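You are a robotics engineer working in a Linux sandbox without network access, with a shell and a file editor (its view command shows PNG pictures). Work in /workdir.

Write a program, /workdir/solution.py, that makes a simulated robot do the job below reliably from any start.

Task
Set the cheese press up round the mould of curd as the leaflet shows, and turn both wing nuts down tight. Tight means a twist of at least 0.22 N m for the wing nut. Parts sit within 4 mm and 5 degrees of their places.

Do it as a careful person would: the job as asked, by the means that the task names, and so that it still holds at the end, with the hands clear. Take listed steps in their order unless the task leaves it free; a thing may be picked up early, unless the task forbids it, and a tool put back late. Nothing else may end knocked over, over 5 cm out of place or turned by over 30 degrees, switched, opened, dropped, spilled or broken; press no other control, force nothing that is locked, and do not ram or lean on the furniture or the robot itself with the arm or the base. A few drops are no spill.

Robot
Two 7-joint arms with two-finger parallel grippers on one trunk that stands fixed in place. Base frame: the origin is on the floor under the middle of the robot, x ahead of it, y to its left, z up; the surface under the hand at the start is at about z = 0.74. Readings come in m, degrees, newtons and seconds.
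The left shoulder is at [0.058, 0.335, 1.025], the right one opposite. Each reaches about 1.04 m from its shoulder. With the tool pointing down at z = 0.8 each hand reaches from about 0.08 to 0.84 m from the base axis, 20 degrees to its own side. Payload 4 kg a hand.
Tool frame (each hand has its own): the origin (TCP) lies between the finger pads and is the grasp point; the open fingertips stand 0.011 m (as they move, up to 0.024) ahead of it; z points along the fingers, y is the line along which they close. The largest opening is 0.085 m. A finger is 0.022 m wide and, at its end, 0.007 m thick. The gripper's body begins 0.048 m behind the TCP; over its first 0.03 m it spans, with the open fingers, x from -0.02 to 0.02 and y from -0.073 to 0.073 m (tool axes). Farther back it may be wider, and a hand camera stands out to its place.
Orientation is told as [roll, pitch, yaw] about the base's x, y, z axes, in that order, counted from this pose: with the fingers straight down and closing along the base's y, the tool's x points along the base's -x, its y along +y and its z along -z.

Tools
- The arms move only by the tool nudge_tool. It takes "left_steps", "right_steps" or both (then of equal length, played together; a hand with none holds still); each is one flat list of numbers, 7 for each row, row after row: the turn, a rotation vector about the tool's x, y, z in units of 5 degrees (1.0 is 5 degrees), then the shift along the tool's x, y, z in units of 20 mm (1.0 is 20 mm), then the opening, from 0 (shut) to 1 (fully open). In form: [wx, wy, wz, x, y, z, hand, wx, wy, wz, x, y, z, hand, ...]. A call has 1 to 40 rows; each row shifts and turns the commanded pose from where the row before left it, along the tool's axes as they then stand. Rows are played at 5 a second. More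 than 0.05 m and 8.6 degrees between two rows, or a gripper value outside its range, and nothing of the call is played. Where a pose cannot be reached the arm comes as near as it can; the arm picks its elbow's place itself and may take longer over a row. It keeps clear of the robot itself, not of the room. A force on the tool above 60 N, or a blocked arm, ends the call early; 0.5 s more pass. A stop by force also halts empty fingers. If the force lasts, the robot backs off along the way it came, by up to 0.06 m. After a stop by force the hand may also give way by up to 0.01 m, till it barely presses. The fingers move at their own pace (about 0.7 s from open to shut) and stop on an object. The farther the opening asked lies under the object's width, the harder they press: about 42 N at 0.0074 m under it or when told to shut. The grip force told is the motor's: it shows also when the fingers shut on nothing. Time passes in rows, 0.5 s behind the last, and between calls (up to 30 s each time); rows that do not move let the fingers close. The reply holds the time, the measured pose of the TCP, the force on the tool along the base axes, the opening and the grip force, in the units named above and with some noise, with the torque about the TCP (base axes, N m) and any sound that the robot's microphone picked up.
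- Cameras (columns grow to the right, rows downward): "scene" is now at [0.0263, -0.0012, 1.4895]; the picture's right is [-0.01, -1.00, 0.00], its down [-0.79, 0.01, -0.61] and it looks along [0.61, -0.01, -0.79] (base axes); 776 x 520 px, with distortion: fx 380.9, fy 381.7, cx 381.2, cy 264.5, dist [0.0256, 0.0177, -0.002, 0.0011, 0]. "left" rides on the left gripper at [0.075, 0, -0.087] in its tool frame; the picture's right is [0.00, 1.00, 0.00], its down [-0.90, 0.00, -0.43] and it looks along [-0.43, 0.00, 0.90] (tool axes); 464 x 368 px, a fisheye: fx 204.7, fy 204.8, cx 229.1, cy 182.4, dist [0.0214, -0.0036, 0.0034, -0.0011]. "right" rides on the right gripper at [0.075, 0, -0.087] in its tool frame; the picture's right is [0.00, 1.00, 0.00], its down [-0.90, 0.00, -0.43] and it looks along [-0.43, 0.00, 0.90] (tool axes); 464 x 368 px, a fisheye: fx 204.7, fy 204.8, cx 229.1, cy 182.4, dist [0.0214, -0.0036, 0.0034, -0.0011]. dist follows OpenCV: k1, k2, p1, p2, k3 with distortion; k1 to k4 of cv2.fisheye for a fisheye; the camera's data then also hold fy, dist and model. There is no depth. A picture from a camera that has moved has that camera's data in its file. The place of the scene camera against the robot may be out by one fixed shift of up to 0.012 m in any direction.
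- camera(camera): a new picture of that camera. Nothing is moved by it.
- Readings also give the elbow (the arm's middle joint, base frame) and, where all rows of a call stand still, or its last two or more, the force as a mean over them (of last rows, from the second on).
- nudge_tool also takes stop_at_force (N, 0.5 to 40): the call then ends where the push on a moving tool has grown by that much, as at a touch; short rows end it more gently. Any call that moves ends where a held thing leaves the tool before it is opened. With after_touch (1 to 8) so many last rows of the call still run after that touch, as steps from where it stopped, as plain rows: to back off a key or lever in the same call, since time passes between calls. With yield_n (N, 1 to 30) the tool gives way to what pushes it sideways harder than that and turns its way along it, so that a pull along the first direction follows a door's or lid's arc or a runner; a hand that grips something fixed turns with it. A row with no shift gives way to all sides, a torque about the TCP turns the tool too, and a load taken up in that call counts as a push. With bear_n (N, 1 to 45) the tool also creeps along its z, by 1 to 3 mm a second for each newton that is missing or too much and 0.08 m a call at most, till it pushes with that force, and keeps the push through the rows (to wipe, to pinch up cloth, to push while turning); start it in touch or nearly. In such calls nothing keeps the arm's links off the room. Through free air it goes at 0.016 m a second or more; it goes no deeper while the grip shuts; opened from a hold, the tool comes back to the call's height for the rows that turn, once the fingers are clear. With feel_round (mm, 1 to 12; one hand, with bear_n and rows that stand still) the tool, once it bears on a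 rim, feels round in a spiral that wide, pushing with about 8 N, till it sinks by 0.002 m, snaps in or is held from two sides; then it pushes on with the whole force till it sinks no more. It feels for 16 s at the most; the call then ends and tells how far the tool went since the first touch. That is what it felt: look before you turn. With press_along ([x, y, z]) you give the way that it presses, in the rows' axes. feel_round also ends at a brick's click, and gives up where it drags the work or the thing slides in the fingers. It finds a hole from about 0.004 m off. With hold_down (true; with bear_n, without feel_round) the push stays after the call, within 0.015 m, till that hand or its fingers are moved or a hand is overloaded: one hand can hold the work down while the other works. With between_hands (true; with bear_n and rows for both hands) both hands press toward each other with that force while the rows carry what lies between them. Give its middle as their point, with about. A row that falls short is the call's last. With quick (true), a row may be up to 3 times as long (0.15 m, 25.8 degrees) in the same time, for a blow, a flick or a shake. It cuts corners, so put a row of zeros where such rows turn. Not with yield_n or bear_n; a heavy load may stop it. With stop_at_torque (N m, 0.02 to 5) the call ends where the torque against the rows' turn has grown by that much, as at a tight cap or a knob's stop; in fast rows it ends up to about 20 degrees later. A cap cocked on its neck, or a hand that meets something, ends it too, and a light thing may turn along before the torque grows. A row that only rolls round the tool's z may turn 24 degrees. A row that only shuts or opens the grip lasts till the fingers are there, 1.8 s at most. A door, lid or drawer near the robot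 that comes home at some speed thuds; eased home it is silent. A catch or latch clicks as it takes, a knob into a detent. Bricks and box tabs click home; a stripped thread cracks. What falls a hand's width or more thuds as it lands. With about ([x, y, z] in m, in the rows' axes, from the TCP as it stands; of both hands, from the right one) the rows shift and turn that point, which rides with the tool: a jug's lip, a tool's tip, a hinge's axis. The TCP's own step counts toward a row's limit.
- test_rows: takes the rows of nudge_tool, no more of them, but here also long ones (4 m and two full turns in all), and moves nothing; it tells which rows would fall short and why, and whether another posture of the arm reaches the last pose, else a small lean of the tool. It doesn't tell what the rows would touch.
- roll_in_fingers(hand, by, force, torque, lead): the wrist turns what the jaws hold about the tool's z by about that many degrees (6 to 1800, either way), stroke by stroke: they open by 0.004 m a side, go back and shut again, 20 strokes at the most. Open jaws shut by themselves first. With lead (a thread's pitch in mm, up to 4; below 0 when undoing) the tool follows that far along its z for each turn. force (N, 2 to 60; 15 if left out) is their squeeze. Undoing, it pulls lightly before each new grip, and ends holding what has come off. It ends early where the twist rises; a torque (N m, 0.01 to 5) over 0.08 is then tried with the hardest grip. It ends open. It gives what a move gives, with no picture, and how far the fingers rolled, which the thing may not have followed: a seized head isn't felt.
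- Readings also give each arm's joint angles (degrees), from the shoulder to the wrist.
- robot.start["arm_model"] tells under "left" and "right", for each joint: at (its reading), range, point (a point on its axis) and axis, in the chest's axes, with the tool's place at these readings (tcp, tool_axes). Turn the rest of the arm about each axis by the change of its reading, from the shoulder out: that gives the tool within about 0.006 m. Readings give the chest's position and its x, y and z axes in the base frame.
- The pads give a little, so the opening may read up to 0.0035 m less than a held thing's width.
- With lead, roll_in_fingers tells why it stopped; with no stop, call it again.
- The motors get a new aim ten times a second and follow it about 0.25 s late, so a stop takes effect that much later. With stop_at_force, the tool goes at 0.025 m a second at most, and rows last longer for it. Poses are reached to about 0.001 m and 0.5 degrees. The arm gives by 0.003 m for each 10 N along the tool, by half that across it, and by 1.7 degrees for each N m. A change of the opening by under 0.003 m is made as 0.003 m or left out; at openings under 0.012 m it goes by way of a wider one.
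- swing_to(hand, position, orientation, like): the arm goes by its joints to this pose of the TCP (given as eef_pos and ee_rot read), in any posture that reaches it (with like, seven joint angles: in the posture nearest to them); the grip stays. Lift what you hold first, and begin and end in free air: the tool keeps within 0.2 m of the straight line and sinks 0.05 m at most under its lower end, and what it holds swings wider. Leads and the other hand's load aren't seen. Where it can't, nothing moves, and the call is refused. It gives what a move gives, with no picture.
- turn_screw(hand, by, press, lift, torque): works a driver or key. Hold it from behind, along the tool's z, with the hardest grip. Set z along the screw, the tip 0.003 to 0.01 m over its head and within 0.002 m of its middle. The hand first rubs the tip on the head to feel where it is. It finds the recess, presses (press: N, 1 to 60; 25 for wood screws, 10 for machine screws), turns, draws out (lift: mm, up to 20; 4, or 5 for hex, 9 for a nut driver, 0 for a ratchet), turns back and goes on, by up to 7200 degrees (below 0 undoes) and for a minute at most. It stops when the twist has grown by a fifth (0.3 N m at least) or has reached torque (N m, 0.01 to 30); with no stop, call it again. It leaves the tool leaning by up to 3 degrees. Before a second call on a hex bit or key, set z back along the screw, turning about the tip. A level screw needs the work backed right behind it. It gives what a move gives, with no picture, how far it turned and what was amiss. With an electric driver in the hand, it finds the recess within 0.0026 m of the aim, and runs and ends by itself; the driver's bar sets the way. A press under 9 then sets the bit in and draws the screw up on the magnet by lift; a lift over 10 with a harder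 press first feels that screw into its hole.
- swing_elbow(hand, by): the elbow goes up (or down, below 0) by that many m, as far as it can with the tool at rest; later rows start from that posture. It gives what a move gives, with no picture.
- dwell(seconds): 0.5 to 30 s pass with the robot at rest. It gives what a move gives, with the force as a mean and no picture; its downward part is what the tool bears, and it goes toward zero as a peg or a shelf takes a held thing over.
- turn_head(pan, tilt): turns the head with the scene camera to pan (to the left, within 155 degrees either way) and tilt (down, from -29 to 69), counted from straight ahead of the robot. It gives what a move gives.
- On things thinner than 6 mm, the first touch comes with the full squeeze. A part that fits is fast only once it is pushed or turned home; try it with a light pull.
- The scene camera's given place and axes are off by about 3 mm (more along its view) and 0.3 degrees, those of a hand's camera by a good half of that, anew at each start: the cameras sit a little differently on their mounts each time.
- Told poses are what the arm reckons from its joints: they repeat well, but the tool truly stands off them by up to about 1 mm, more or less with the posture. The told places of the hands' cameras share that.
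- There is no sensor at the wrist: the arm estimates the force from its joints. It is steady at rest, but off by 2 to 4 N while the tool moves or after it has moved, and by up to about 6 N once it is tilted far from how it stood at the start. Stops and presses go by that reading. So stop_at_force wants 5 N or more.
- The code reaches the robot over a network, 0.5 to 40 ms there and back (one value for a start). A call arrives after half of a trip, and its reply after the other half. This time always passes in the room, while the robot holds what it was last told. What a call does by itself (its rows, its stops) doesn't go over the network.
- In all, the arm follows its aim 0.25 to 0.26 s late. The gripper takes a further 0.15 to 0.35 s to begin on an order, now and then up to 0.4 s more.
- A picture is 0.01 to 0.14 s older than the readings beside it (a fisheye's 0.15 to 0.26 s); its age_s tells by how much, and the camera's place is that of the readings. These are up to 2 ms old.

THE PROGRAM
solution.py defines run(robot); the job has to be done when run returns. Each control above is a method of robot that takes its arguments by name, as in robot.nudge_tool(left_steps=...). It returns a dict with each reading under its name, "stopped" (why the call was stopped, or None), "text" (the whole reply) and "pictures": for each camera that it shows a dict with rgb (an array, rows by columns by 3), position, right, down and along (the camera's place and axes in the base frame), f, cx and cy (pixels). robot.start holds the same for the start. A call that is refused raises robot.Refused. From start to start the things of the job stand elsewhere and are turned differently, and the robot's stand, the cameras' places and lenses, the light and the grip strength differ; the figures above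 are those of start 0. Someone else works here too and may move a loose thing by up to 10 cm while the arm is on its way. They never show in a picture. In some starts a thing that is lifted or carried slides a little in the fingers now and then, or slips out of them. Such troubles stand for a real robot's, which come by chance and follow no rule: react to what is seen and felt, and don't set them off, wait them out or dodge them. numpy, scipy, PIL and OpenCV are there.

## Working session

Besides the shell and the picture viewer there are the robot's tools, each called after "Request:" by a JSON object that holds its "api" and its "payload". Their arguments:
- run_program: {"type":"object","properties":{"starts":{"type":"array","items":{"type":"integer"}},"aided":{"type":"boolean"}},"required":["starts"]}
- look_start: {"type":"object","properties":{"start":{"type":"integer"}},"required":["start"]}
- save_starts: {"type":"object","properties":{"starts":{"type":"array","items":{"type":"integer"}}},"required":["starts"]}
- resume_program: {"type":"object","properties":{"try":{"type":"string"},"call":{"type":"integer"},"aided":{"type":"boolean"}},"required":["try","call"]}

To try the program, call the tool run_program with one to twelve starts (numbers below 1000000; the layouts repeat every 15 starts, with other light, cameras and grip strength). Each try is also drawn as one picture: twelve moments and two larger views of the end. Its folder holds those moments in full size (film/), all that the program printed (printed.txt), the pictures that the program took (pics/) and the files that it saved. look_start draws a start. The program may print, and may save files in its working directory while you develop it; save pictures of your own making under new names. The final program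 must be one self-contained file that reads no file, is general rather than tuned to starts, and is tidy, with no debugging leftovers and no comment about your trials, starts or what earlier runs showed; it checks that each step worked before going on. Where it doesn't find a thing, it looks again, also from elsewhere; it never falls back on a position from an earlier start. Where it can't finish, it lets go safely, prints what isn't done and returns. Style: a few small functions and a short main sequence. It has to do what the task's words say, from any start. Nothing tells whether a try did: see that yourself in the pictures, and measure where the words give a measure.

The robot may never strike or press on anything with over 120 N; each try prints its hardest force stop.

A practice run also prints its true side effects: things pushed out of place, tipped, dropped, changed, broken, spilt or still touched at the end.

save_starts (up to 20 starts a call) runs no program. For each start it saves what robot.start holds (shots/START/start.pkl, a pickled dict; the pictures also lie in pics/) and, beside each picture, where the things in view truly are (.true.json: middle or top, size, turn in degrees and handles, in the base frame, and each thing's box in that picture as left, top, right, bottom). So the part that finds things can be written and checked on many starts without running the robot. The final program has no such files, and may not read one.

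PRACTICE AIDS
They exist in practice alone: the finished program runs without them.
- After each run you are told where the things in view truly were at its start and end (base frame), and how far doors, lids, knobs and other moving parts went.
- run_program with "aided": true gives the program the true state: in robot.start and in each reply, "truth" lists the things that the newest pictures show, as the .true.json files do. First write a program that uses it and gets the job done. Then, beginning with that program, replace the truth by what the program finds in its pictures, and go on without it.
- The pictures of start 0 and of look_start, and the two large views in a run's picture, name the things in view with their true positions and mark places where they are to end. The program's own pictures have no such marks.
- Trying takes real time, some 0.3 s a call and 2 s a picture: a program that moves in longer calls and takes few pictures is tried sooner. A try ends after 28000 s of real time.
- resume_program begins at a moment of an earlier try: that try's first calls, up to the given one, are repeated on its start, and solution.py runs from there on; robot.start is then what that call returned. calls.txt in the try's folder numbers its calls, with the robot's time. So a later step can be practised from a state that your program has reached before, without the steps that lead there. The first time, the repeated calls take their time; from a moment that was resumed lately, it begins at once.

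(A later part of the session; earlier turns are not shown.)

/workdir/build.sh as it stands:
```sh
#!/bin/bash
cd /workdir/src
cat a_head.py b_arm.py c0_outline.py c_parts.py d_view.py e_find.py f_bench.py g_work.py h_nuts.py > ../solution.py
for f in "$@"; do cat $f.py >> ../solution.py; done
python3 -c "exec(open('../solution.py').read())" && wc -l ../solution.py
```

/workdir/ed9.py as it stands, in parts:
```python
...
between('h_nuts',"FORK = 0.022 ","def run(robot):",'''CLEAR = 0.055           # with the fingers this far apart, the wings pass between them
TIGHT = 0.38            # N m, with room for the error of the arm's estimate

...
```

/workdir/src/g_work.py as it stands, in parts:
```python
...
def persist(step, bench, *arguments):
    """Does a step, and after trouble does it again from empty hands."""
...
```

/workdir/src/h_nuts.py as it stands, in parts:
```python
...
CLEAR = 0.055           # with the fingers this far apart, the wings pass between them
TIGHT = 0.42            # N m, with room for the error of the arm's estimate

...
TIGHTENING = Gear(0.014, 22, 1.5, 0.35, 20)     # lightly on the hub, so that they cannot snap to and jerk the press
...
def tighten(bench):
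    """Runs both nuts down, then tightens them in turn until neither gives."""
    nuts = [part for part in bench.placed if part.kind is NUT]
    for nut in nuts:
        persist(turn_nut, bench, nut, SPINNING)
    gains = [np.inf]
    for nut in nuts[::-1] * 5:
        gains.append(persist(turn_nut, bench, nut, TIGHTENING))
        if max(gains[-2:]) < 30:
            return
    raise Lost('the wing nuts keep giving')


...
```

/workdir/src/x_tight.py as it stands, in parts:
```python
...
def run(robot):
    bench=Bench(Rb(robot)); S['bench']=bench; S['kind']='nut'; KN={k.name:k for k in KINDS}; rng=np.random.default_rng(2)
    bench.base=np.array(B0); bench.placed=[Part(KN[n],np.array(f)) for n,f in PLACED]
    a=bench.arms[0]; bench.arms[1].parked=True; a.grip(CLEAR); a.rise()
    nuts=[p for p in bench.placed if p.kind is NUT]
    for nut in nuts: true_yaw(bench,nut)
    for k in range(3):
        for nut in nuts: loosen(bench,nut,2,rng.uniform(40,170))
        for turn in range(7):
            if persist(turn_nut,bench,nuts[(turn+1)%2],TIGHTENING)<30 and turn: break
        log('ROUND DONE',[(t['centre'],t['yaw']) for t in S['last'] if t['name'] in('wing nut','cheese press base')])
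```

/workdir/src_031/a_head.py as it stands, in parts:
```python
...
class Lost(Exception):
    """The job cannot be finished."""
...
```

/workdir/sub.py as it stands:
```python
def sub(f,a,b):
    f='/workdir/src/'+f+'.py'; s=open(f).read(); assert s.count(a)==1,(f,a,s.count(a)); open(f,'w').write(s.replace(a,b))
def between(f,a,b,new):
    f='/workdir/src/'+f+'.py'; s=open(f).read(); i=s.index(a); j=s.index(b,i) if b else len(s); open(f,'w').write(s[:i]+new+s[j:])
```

Request:
{"api": "resume_program", "payload": {"try": "032_start65", "call": 1030, "aided": true}}

```text
start 65: the program ran to its end; ended at 2957 s after 640 calls; force stops 0; side effects: none; picture: runs/037_start65/film.png
truly, at the start (base frame, m): whey dish middle [0.773, 0.215, 0.75], turned -82.0 degrees; cheese mould middle [0.78, -0.393, 0.77], turned 16.0 degrees; yellow pressing disc middle [0.627, 0.149, 0.755], turned -81.0 degrees; red pusher block middle [0.638, -0.278, 0.758], turned 158.0 degrees; wooden pressing bar middle [0.514, 0.222, 0.749], turned 87.0 degrees; metal top bar middle [0.544, -0.342, 0.745], turned 108.0 degrees; spring middle [0.639, 0.311, 0.756], turned -144.0 degrees; brass collar middle [0.634, 0.254, 0.744], turned 64.0 degrees; spring middle [0.761, -0.3, 0.756], turned 29.0 degrees; brass collar middle [0.606, -0.492, 0.744], turned -48.0 degrees; wing nut middle [0.845, 0.02, 0.748], turned -70.0 degrees; wing nut middle [0.645, -0.379, 0.748], turned 79.0 degrees; cheese press base middle [0.71, -0.05, 0.838], turned -90.0 degrees
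truly, at the end (base frame, m): whey dish middle [0.711, -0.049, 0.779], turned -176.0 degrees; cheese mould middle [0.71, -0.049, 0.803], turned 105.0 degrees; yellow pressing disc middle [0.71, -0.049, 0.822], turned -135.0 degrees; red pusher block middle [0.711, -0.05, 0.835], turned 100.0 degrees; wooden pressing bar middle [0.711, -0.049, 0.862], turned 88.0 degrees; metal top bar middle [0.712, -0.051, 0.908], turned -91.0 degrees; spring middle [0.714, 0.039, 0.887], turned 76.0 degrees; brass collar middle [0.709, -0.138, 0.916], turned 38.0 degrees; spring middle [0.709, -0.137, 0.886], turned 73.0 degrees; brass collar middle [0.714, 0.037, 0.918], turned 15.0 degrees; wing nut middle [0.713, 0.038, 0.933], turned 100.0 degrees; wing nut middle [0.709, -0.138, 0.932], turned -84.0 degrees; cheese press base middle [0.711, -0.05, 0.838], turned -91.0 degrees
```

```bash
cd /workdir && grep -v -E "sight_base|lower|stroke" runs/037_start65/log.txt | grep -v -E "roll.*\] +nut" | sed 's/  */ /g; s/the torque grew by the amount asked; the com*/STOP/' | cut -c1-130 | head -120
```

```text
1951 LOOSE nut [0.711, 0.038, 0.934] -79.0 hand 125
2002 LOOSE nut [0.709, -0.138, 0.933] 144.0 hand 169
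2004 turn right lean 3
2034 roll 46 M -0.01 -> 0.29 F [ 2.1 0.4 -0.9] : STOP nut [0.709, -0.138, 0.933] 134.0 hand -69
2038 twist 0.06 w 0.0159 nut [0.709, -0.138, 0.933] 132.0 hand -72
2049 twist 0.19 w 0.0159 nut [0.709, -0.138, 0.933] 129.0 hand -74
2060 twist 0.05 w 0.0159 nut [0.709, -0.138, 0.933] 127.0 hand -76
2088 roll 60 M 0.04 -> 0.03 F [1.6 0.4 0.1] : STOP nut [0.709, -0.138, 0.933] 102.0 hand 78
2093 twist 0.07 w 0.0159 nut [0.709, -0.138, 0.933] 100.0 hand 75
2104 twist 0.06 w 0.0159 nut [0.709, -0.138, 0.933] 97.0 hand 73
2157 roll 60 M 0.09 -> 0.24 F [ 2. 0.2 -0.4] : STOP nut [0.709, -0.138, 0.932] -71.0 hand 84
2161 twist 0.15 w 0.0159 nut [0.709, -0.138, 0.932] -73.0 hand 80
2172 twist 0.10 w 0.0159 nut [0.709, -0.138, 0.932] -75.0 hand 79
2182 roll 60 M 0.26 -> 0.39 F [1.6 0.6 0.1] : STOP nut [0.709, -0.138, 0.932] -83.0 hand 68
2186 twist 0.55 w 0.0168 nut [0.709, -0.138, 0.932] -83.0 hand 65
2189 turned False 237
2189 turn left lean 6
2264 roll 20 M 0.36 -> 0.45 F [-0.2 -3.3 -1. ] STOP nut [0.711, 0.038, 0.933] 101.0 hand -108
2268 twist 0.78 w 0.0177 nut [0.711, 0.038, 0.933] 101.0 hand -112
2272 turned False 190
2272 turn right lean 3
2300 roll 60 M -0.03 -> 0.18 F [2.4 0.1 0.5] : STOP nut [0.709, -0.138, 0.932] -84.0 hand 70
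2304 twist 0.25 w 0.0159 nut [0.709, -0.138, 0.932] -84.0 hand 68
2315 twist 0.86 w 0.0159 nut [0.709, -0.138, 0.932] -84.0 hand 66
2318 turned False 0
2318 ROUND DONE [([0.711, 0.038, 0.933], 101.0), ([0.709, -0.138, 0.932], -84.0), ([0.71, -0.05, 0.838], -91.0)]
2364 LOOSE nut [0.712, 0.038, 0.934] -40.0 hand 166
2424 LOOSE nut [0.709, -0.138, 0.932] -59.0 hand 147
2426 turn right lean 3
2456 roll 60 M 0.21 -> 0.38 F [ 3.3 0.1 -0.8] : STOP nut [0.71, -0.138, 0.932] -84.0 hand 69
2460 twist 0.75 w 0.0165 nut [0.709, -0.138, 0.932] -84.0 hand 65
2463 turned False 34
2463 turn left lean 6
2546 roll 20 M 0.30 -> 0.30 F [ 3.1 -0.7 -1.2] STOP nut [0.712, 0.038, 0.933] 101.0 hand -108
2551 twist 0.70 w 0.0171 nut [0.712, 0.038, 0.933] 101.0 hand -112
2555 turned False 229
2555 turn right lean 3
2584 roll 60 M -0.05 -> 0.18 F [ 2.1 -0.9 -0.1] : STOP nut [0.709, -0.138, 0.932] -84.0 hand 69
2588 twist 0.30 w 0.0159 nut [0.709, -0.138, 0.932] -84.0 hand 66
2599 twist 0.53 w 0.0165 nut [0.709, -0.138, 0.932] -84.0 hand 64
2602 turned False 1
2602 ROUND DONE [([0.712, 0.038, 0.933], 101.0), ([0.709, -0.138, 0.932], -84.0), ([0.711, -0.05, 0.838], -91.0)]
2651 LOOSE nut [0.713, 0.038, 0.934] -40.0 hand 166
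2717 LOOSE nut [0.709, -0.138, 0.932] 23.0 hand 50
2719 turn right lean 3
2771 roll 60 M -0.03 -> 0.20 F [ 1.6 0.5 -0.4] : STOP nut [0.709, -0.138, 0.932] -65.0 hand 89
2775 twist 0.10 w 0.0159 nut [0.709, -0.138, 0.932] -68.0 hand 86
2784 twist 0.22 w 0.0159 nut [0.709, -0.138, 0.932] -70.0 hand 84
2792 twist 0.09 w 0.0159 nut [0.709, -0.138, 0.932] -72.0 hand 83
2802 roll 60 M 0.11 -> 0.29 F [ 3. -0.5 -0.4] : STOP nut [0.709, -0.138, 0.932] -84.0 hand 68
2807 twist 0.62 w 0.0165 nut [0.709, -0.138, 0.932] -84.0 hand 65
2809 turned False 116
2809 turn left lean 6
2890 roll 20 M 0.17 -> 0.37 F [ 0.6 -2.7 -1.7] STOP nut [0.713, 0.038, 0.933] 100.0 hand -108
2895 twist 0.85 w 0.0168 nut [0.713, 0.038, 0.933] 100.0 hand -112
2898 turned False 229
2898 turn right lean 3
2928 roll 60 M -0.04 -> 0.08 F [2.7 0.2 0.4] STOP nut [0.709, -0.138, 0.932] -83.0 hand 74
2932 twist 0.10 w 0.0157 nut [0.709, -0.138, 0.932] -83.0 hand 72
2943 twist 0.29 w 0.0159 nut [0.709, -0.138, 0.932] -84.0 hand 70
2954 twist 0.40 w 0.0159 nut [0.709, -0.138, 0.932] -84.0 hand 67
2957 turned False -3
2957 ROUND DONE [([0.713, 0.038, 0.933], 100.0), ([0.709, -0.138, 0.932], -84.0), ([0.711, -0.05, 0.838], -91.0)]
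```

```bash
cd /workdir && cat > ed11.py <<'E'
from sub import *
sub('h_nuts',"TIGHT = 0.38 ","TIGHT = 0.42 ")
between('h_nuts',"    for turn in range(7):","    raise Lost('the wing nuts keep","""    gains = [np.inf]
    for nut in nuts[::-1] * 5:
        gains.append(persist(turn_nut, bench, nut, TIGHTENING))
        if max(gains[-2:]) < 30:
            return
""")
E
python3 ed11.py; for s in 63 65 66 69; do echo == $s; grep -B5 -A3 "missed the wing" runs/032_start$s/log.txt | grep -v "low way" | sed 's/  */ /g' | cut -c1-140; done
```

```text
== 63
725 lower set_down short 2.4 F [0.9 1. 1.7] w 0.042 xy [573.4 247.1]
739 v49 find wing nut lying 0.70 [0.57 0.244] err [ 1.1 -0.6 0.3] truetilt 90R
739 plan wing nut left cost 4 from [0.58 0.24] h -7 tilt -30 to [0.56 0.23] h 60 tilt 60
756 lower pick_up short -0.5 F [ 0.3 -0.4 -0.9] w 0.058 xy [577.9 243. ]
761 STOP stopped in row 1 (left hand): the held thing left the tool; [0.5799, 0.2446, 0.7662]
766 Trying again: the fingers missed the wing nut.
775 v50 find wing nut lying 0.56 [0.515 0.258] err [ 1.6 -1.8 0.3] truetilt 123
792 v51 find wing nut lying 0.76 [0.514 0.26 ] err [1.1 0.1 0.3] truetilt 123
792 plan wing nut left cost 9 from [0.51 0.26] h 154 tilt -30 to [0.51 0.25] h 75 tilt 60
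--
1039 lower set_down short 2.5 F [0.5 0.8 4.7] w 0.0408 xy [573.7 247.3]
1054 v60 find wing nut lying 0.58 [0.571 0.248] err [ 2.2 -0.6 0.3] truetilt 90R
1054 plan wing nut left cost 4 from [0.58 0.25] h -19 tilt -30 to [0.56 0.24] h 60 tilt 60
1072 lower pick_up short -0.4 F [ 0.1 -0.4 0.4] w 0.0576 xy [579.1 246.2]
1081 Trying again: the fingers missed the wing nut.
1089 v61 find wing nut 0.55 [0.542 0.256] err [ 1.1 -0.6 0. ] truetilt 0 yaw 0.2
1089 plan wing nut left cost 1 from [0.54 0.26] h -19 tilt 20 to [ 0.61 -0.09] h -105 tilt 20
1101 v62 find wing nut 0.78 [0.542 0.257] err [ 0.9 -0.4 0. ] truetilt 0 yaw 0.2
== 65
968 lower set_down short 2.5 F [ 0.4 -0.6 2.1] w 0.0415 xy [ 573.4 -300.3]
980 v60 find wing nut lying 0.68 [ 0.569 -0.303] err [-1.1 -0.4 0.3] truetilt 90R
980 plan wing nut right cost 4 from [ 0.58 -0.3 ] h 7 tilt -30 to [ 0.57 -0.29] h -90 tilt 60
997 lower pick_up short -0.1 F [ 1.1 0. -1.5] w 0.058 xy [ 577.3 -302.7]
1002 STOP stopped in row 1 (right hand): the held thing left the tool; [0.5781, -0.3018, 0.7666]
1006 Trying again: the fingers missed the wing nut.
1014 v61 find wing nut lying 0.65 [ 0.546 -0.265] err [-0.9 -0.7 0.3] truetilt 123
1022 v62 find wing nut lying 0.80 [ 0.546 -0.265] err [-0.8 -0.9 0.3] truetilt 123
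1022 plan wing nut right cost 3 from [ 0.54 -0.25] h -66 tilt 52 to [ 0.54 -0.28] h -120 tilt -38
== 66
669 v43 sight_base press base m 0.77 vis 0.74 moved [0.2 0.6 0. ] tilt 0.0 err [-1.1 -0.9 0. ] truetilt 0 yaw 0.1
669 PLACED brass collar [-87. -0.5 174. ]
684 v44 find wing nut lying 0.91 [0.505 0.384] err [ 0.5 -0. 0.3] truetilt 90
684 plan wing nut left cost 14 from [0.5 0.39] h 125 tilt -30 to [0.51 0.37] h 105 tilt 60
700 lower pick_up short -1.1 F [-0.8 0.2 0.3] w 0.0583 xy [500. 391.2]
708 Trying again: the fingers missed the wing nut.
715 v45 find wing nut lying 0.74 [0.527 0.442] err [ 0.6 -0.2 0.3] truetilt 90R
724 v46 find wing nut lying 0.66 [0.525 0.441] err [-0.5 -0.6 0.3] truetilt 90R
724 plan wing nut left cost 1 from [0.52 0.44] h 122 tilt -0 to [0.57 0.2 ] h -15 tilt -0
--
754 lower set_down short 2.3 F [-1.3 -2.4 3.7] w 0.0409 xy [573. 198.]
768 v47 find wing nut lying 0.87 [0.57 0.198] err [ 0. -0.6 0.3] truetilt 90R
768 plan wing nut left cost 6 from [0.58 0.2 ] h -13 tilt -30 to [0.57 0.21] h -105 tilt 60
786 lower pick_up short -0.7 F [-0.6 0.1 0.4] w 0.0583 xy [578.4 196.7]
790 STOP stopped in row 1 (left hand): the held thing left the tool; [0.578, 0.1975, 0.7658]
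795 Trying again: the fingers missed the wing nut.
804 v48 find wing nut lying 0.61 [0.513 0.201] err [ 0.5 -1.1 0.3] truetilt 123
826 v49 find wing nut lying 0.88 [ 0.477 -0.411] err [-0.2 1. 0.3] truetilt 90
826 plan wing nut right cost 4 from [ 0.49 -0.41] h 20 tilt -38 to [ 0.48 -0.4 ] h -120 tilt 52
== 69
750 lower set_down short 1.9 F [-0.5 1.2 1. ] w 0.0415 xy [697.2 350.3]
763 v47 find wing nut lying 0.85 [0.7 0.353] err [-0.3 0.2 0.3] truetilt 90R
763 plan wing nut left cost 7 from [0.69 0.35] h 179 tilt -30 to [0.7 0.37] h -75 tilt 60
783 lower pick_up short -0.8 F [-4.1 -2. 1.4] w 0.058 xy [692. 353.3]
794 Trying again: the fingers missed the wing nut.
804 v48 find wing nut lying 0.71 [0.727 0.35 ] err [0.1 0.9 0.3] truetilt 90R
812 v49 find wing nut lying 0.86 [0.727 0.35 ] err [0.1 0.8 0.3] truetilt 90R
812 plan wing nut left cost 4 from [0.72 0.34] h -146 tilt -38 to [0.72 0.36] h -75 tilt 52
```

```bash
cd /workdir; ./build.sh; wc -l solution.py; ls; ls runs | tail -20
```

```text
1346 ../solution.py
1346 solution.py
build.sh
cam.py
dev.py
ed1.py
ed10.py
ed11.py
ed2.py
ed3.py
ed4.py
ed5.py
ed6.py
ed7.py
ed8.py
ed9.py
g2.py
geo.py
lay.py
lib0.py
lib1.py
lib2.py
mont.py
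o1.txt
o2.txt
pics
runs
shots
slips.py
sol_029.py
solution.py
src
src_017
src_021
src_026
src_031
start0
sub.py
t1.py
t10.py
t11.py
t2.py
t3.py
t4.py
t5.py
t6.py
t7.py
t8.py
t9.py
tb2.py
tbase.py
tcand.py
tcand2.py
tchain.py
thandy.py
tints.pkl
tplan.py
u1.py
u10.py
u2.py
u3.py
u4.py
u5.py
u6.py
u7.py
u8.py
u9.py
vw.py
w1.py
w10.py
w11.py
w2.py
w3.py
w4.py
w5.py
w6.py
w7.py
w8.py
w9.py
030_start110
031_start0
031_start3
032_start55
032_start56
032_start57
032_start58
032_start59
032_start60
032_start63
032_start65
032_start66
032_start67
032_start69
032_start80
033_start65
034_start65
035_start65
036_start65
037_start65
```

```bash
cd /workdir; cat src/a_head.py src/b_arm.py
```

```text
"""Sets the cheese press up round the mould and turns both wing nuts down tight."""
from contextlib import suppress
from copy import copy
from dataclasses import dataclass, replace
from functools import cached_property
from itertools import product

import cv2
import numpy as np
from scipy import ndimage
from scipy.optimize import least_squares
from scipy.spatial.transform import Rotation

TABLE = 0.74
BOARD = TABLE + 0.030
ROD_TIP = TABLE + 0.196
ROD_SPAN = 0.088
TRAVEL = TABLE + 0.29
LOW_WAYS = TABLE + np.array([0.055, 0.09, 0.15])
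SIDE_ROOM = 0.62
UP = np.array([0.0, 0.0, 1.0])


class Trouble(Exception):
    """A step did not work, and may be tried again."""


class Lost(Exception):
    """The job cannot be finished."""


# ---------------------------------------------------------------- geometry

def unit(v):
    return v / np.linalg.norm(v, axis=-1, keepdims=True)


def wrap(degrees):
    return (degrees + 180) % 360 - 180


def level(azimuth):
    a = np.radians(azimuth)
    return np.stack([np.cos(a), np.sin(a), 0 * a], -1)


def azimuth_of(v):
    return np.degrees(np.arctan2(v[1], v[0]))


def pose(position=(0, 0, 0), yaw=0.0, pitch=0.0):
    cy, sy, cp, sp = (f(np.radians(a)) for a in (yaw, pitch) for f in (np.cos, np.sin))
    return np.array([[cy * cp, -sy, cy * sp, position[0]],
                     [sy * cp, cy, sy * sp, position[1]],
                     [-sp, 0, cp, position[2]],
                     [0, 0, 0, 1]])


def tool_pose(position, heading, tilt):
    """The fingers point down and lean by tilt towards heading; they close level, across it."""
    return pose(position, heading + 180, tilt + 180)


def shifted(frame, by):
    return pose(by) @ frame


def moved(frame, change):
    """A frame shifted and turned by six numbers, in its own axes."""
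    step = pose(change[:3])
    step[:3, :3] = Rotation.from_rotvec(change[3:]).as_matrix()
    return frame @ step


def apply(frame, points):
    return np.asarray(points) @ frame[:3, :3].T + frame[:3, 3]


def fingertip(opening):
    """How far the fingertips stand ahead of the TCP."""
    return np.sqrt(0.0575 ** 2 - (opening / 2 - 0.0055) ** 2) - 0.033


# ---------------------------------------------------------------- arms

UPPER_ARM, FOREARM, HAND = 0.4208, 0.3144, 0.3095
DOWN = np.diag([-1.0, 1.0, -1.0])
OPEN = 0.085
SWIVELS = np.radians(np.arange(-60, 61, 10))


def euler_zyz(m):
    return np.degrees([np.arctan2(m[:, 1, 2], m[:, 0, 2]), np.arccos(np.clip(m[:, 2, 2], -1, 1)),
                       np.arctan2(m[:, 2, 1], -m[:, 2, 0])]).T


def beyond(value, limit, scale):
    return (np.maximum(value - limit, 0) / scale) ** 2


class Arm:
    """One arm: its kinematics, its last readings and the pose that it was last told."""

    def __init__(self, robot, name):
        self.robot, self.name = robot, name
        self.side = 1 if name == 'left' else -1
        self.shoulder = np.array([0.058, 0.335 * self.side, 1.025])
        self.read(robot.start)
        self.aim, self.opening, self.parked, self.failed_grips = self.pose, OPEN, False, []
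        self.mount_error = mount_error_of(robot.start['pictures'][name], self.pose)

    def read(self, reply):
        self.reply = reply
        self.pose = pose(reply[self.name + '_eef_pos'])
        self.pose[:3, :3] = Rotation.from_euler('xyz', reply[self.name + '_ee_rot'], degrees=True).as_matrix() @ DOWN
        self.joints = np.array(reply[self.name + '_joint angles'])
        self.width = reply[self.name + '_grip_width']
        self.force = np.array(reply[self.name + '_force'])
        self.moment = np.array(reply[self.name + '_moment'])
        if reply['stopped'] or 'out of reach' in reply['text']:
            self.aim = self.pose
        return reply['stopped']

    def wrist(self, tool):
        return tool[:3, 3] - HAND * tool[:3, 2] - self.shoulder

    def postures(self, tool):
        """Joint angles and elbow places, one for each swivel of the elbow."""
        wrist = self.wrist(tool)
        reach = np.clip(np.linalg.norm(wrist), 0.2, UPPER_ARM + FOREARM - 0.001)
        out = unit(wrist)
        up = unit(UP - out * out[2])
        along = (reach ** 2 + UPPER_ARM ** 2 - FOREARM ** 2) / (2 * reach)
        elbow = along * out + np.sqrt(UPPER_ARM ** 2 - along ** 2) * (
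            np.outer(np.cos(SWIVELS), up) + np.outer(np.sin(SWIVELS), self.side * np.cross(up, out)))
        upper, fore = unit(elbow), unit(reach * out - elbow)
        hinge = unit(np.cross(upper, fore))
        first, second = (np.stack([np.cross(hinge, link), hinge, link], -1) for link in (upper, fore))
        bend = np.degrees(np.arccos(np.sum(upper * fore, -1)))
        hand = second.transpose(0, 2, 1) @ tool[:3, :3] @ np.diag([-1, -1, 1])
        signs = [-self.side, 1, self.side, 1, self.side, 1, self.side]
        return np.column_stack([euler_zyz(first), bend, euler_zyz(hand)]) * signs, elbow + self.shoulder

    def best_posture(self, tool):
        """The easiest posture for a tool pose, and how awkward it is (0 is easy)."""
        (j, elbow), reach = self.postures(tool), np.linalg.norm(self.wrist(tool))
        cost = ((SWIVELS / 0.52) ** 2 + beyond(35, j[:, 5], 10) + beyond(j[:, 5], 100, 5)
                + beyond(abs(j[:, 6]), 110, 15) + beyond(abs(j[:, 4]), 100, 15) + beyond(15, j[:, 1], 8)
                + beyond(j[:, 3], 125, 5) + beyond(abs(j[:, 0]), 80, 20)
                + beyond(elbow[:, 1] * self.side, 0.42, 0.03) + beyond(-tool[1, 3] * self.side, 0.15, 0.03)
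                + beyond(reach, 0.70, 0.008) + beyond(reach, 0.725, 0.0004))
        return j[cost.argmin()], cost.min()

    def forward(self, j):
        s = self.side
        upper = Rotation.from_euler('ZYZ', [-s * j[0], j[1], s * j[2]], degrees=True)
        fore = upper * Rotation.from_euler('y', j[3], degrees=True)
        hand = fore * Rotation.from_euler('ZYZ', [s * j[4], j[5], s * j[6] + 180], degrees=True)
        links = UPPER_ARM * upper.apply(UP) + FOREARM * fore.apply(UP) + HAND * hand.apply(UP)
        return moved(pose(self.shoulder + links), np.r_[0, 0, 0, hand.as_rotvec()])

    def lifted(self, tool, height=TRAVEL):
        """The tool raised to a height, set upright and drawn in as far as the wrist and the arm's reach need."""
        tool = shifted(tool, UP * max(0.0, height - tool[2, 3]))
        while abs(tool[2, 0]) > 0.1 and self.best_posture(tool)[0][5] > 108:
            tool = tool @ pose(pitch=-3 * np.sign(tool[2, 0]))
        while np.linalg.norm(self.wrist(tool)) > 0.71:
            tool = shifted(tool, -0.005 * level(azimuth_of(self.wrist(tool))))
        return tool

    def coordinates(self, tool):
        """Position, heading and tilt, the heading counted on from the line of the arm."""
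        line = azimuth_of(tool[:3, 3] - self.shoulder)
        heading = line + wrap(azimuth_of(tool[:3, 1]) + 90 - line)
        return np.r_[tool[:3, 3], heading, np.degrees(np.arctan2(tool[:3, 2] @ level(heading), -tool[2, 2]))]

    def route(self, start, end, height, depth=4):
        """Splits a joint move between two (coordinates, joints) until it stays near the straight line."""
        middle, joints = (start[0] + end[0]) / 2, (start[1] + end[1]) / 2
        tool = self.lifted(tool_pose(middle[:3], *middle[3:]), height)
        off = self.forward(joints) - tool
        near = np.linalg.norm(off[:, 3]) < (height - TABLE) / 5 and off[2, 3] > -0.015
        if not depth or (near and np.linalg.norm(off[2, :3]) < 0.11):
            return [end]
        j = self.postures(tool)[0]
        j = np.vstack([j, wrap(j * [1, -1, 1, 1, 1, 1, 1] + [180, 0, 180, 0, 0, 0, 0])])
        j = np.vstack([j, wrap(j * [1, 1, 1, 1, 1, -1, 1] + [0, 0, 0, 0, 180, 0, 180])])
        cost = np.sum((j - joints) ** 2, 1) + 1e5 * ((abs(j[:, 5]) > 115) | (abs(j).max(1) > 173))
        half = np.r_[tool[:3, 3], middle[3:]], j[cost.argmin()]
        return self.route(start, half, height, depth - 1) + self.route(half, end, height, depth - 1)

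    def swing(self, tool, joints):
        turn = Rotation.from_matrix(tool[:3, :3] @ DOWN).as_euler('xyz', degrees=True)
        try:
            reply = self.robot.swing_to(hand=self.name, position=tool[:3, 3].tolist(), orientation=turn.tolist(),
                                        like=joints.tolist())
        except self.robot.Refused:
            return self.move(tool)
        self.aim = tool
        if self.read(reply):
            raise Trouble(f'the {self.name} arm was stopped on its way')

    def rise(self, height=TRAVEL):
        """Goes straight up to a height, slowly at first."""
        if self.aim[2, 3] < min(ROD_TIP + 0.03, height - 0.02):
            self.move(shifted(self.aim, UP * 0.04), step=0.015)
        if self.aim[2, 3] < height - 0.02:
            self.move(self.lifted(self.aim, height))

    def passes(self, stops, obstacles):
        """Whether the hand stays clear on its way through some (coordinates, joints)."""
        joints = [self.joints] + [joints for _, joints in stops]
        tools = [self.forward(j) for a, b in zip(joints, joints[1:]) for j in np.linspace(a, b, 6)]
        return all(tool[2, 3] > TABLE + 0.035 and crowding(tool, 0.06, obstacles) < 0.1 for tool in tools)

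    def travel(self, tool, obstacles=None):
        """Goes up, over and down to a pose: at travel height, or as low as given obstacles allow."""
        self.parked = False
        for height in [TRAVEL] if obstacles is None else [*LOW_WAYS, TRAVEL]:
            self.rise(height)
            over = self.lifted(tool, height)
            start = self.coordinates(self.aim), self.joints
            stops = self.route(start, (self.coordinates(over), self.best_posture(over)[0]), height)
            if height == TRAVEL or self.passes(stops, obstacles):
                break
        for place, joints in stops:
            self.swing(tool_pose(place[:3], *place[3:]), joints)
        self.move(tool, step=0.025)

    def park(self):
        if not self.parked:
            self.travel(tool_pose([0.36, 0.42 * self.side, TRAVEL], 15 * self.side, 0))
            self.parked = True

    def play(self, rows, **stops):
        steps = {self.name + '_steps': [float(v) for row in rows for v in [*row, self.opening / OPEN]]}
        return self.read(self.robot.nudge_tool(**steps, **stops))

    def move(self, tool, step=0.04, **stops):
        """Goes straight to a pose. Tells whether it was stopped, which is trouble unless a stop was asked for."""
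        axes, shift = self.aim[:3, :3], tool[:3, 3] - self.aim[:3, 3]
        spin = Rotation.from_matrix(axes.T @ tool[:3, :3]).as_rotvec(degrees=True)
        count = int(np.clip(np.ceil(max(np.linalg.norm(shift) / step, np.linalg.norm(spin) / 8)), 1, 40))
        turned = Rotation.from_rotvec(np.outer(np.arange(count) / count, spin), degrees=True)
        self.aim = tool
        stopped = self.play([np.r_[spin / 5, s / 0.02] / count for s in turned.inv().apply(axes.T @ shift)], **stops)
        if stopped and not stops:
            raise Trouble(f'the {self.name} arm was {stopped}')
        return stopped

    def roll(self, degrees, step, **stops):
        """Turns about the tool's z; tells whether it was stopped."""
        count = int(np.clip(np.ceil(abs(degrees) / step), 1, 40))
        self.aim = self.aim @ pose(yaw=degrees)
        return self.play([[0, 0, degrees / count / 5, 0, 0, 0]] * count, **stops)

    def settle(self, tool):
        """Goes to a pose and takes out what the joints leave over."""
        self.move(tool, step=0.015)
        for _ in range(3):
            shift = tool[:3, 3] - self.pose[:3, 3]
            turn = Rotation.from_matrix(self.pose[:3, :3].T @ tool[:3, :3]).as_rotvec()
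            if np.linalg.norm(shift[:2]) < 0.0003 and np.linalg.norm(turn) < 0.004:
                break
            self.move(shifted(moved(self.aim, np.r_[0, 0, 0, 0.8 * turn]), 0.8 * shift))

    def lower(self, height):
        """Goes gently down to a height or to a touch, which it feels for twice. Gives how far short it ends."""
        end, touch = shifted(self.aim, UP * (height - self.pose[2, 3])), np.inf
        while self.move(end, step=0.002, stop_at_force=6) and self.pose[2, 3] < touch - 0.002:
            touch = self.pose[2, 3]
        return self.pose[2, 3] - height

    def feel_round(self):
        """Bears down lightly and feels round in a small spiral, until what is held sinks."""
        self.play(np.zeros((2, 6)), bear_n=9, feel_round=3, press_along=(-self.pose[2, :3]).tolist())
        self.aim = self.pose

    def grip(self, opening):
        self.opening = opening
        self.play([np.zeros(6)])

    def has(self, kind):
        return self.opening == 0 and self.width > 0.001 and abs(self.width - kind.width) < kind.leeway

    def is_empty(self):
        if self.opening == 0:
            self.grip(0)
        return self.opening > 0 or self.width < 0.0015

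    def rest(self):
        self.read(self.robot.dwell(seconds=0.6))

    def look(self):
        self.rest()
        view = View(self.robot.camera(camera=self.name)['pictures'][self.name], self.pose, self.mount_error)
        view.hide_hand(self.width)
        return view
```

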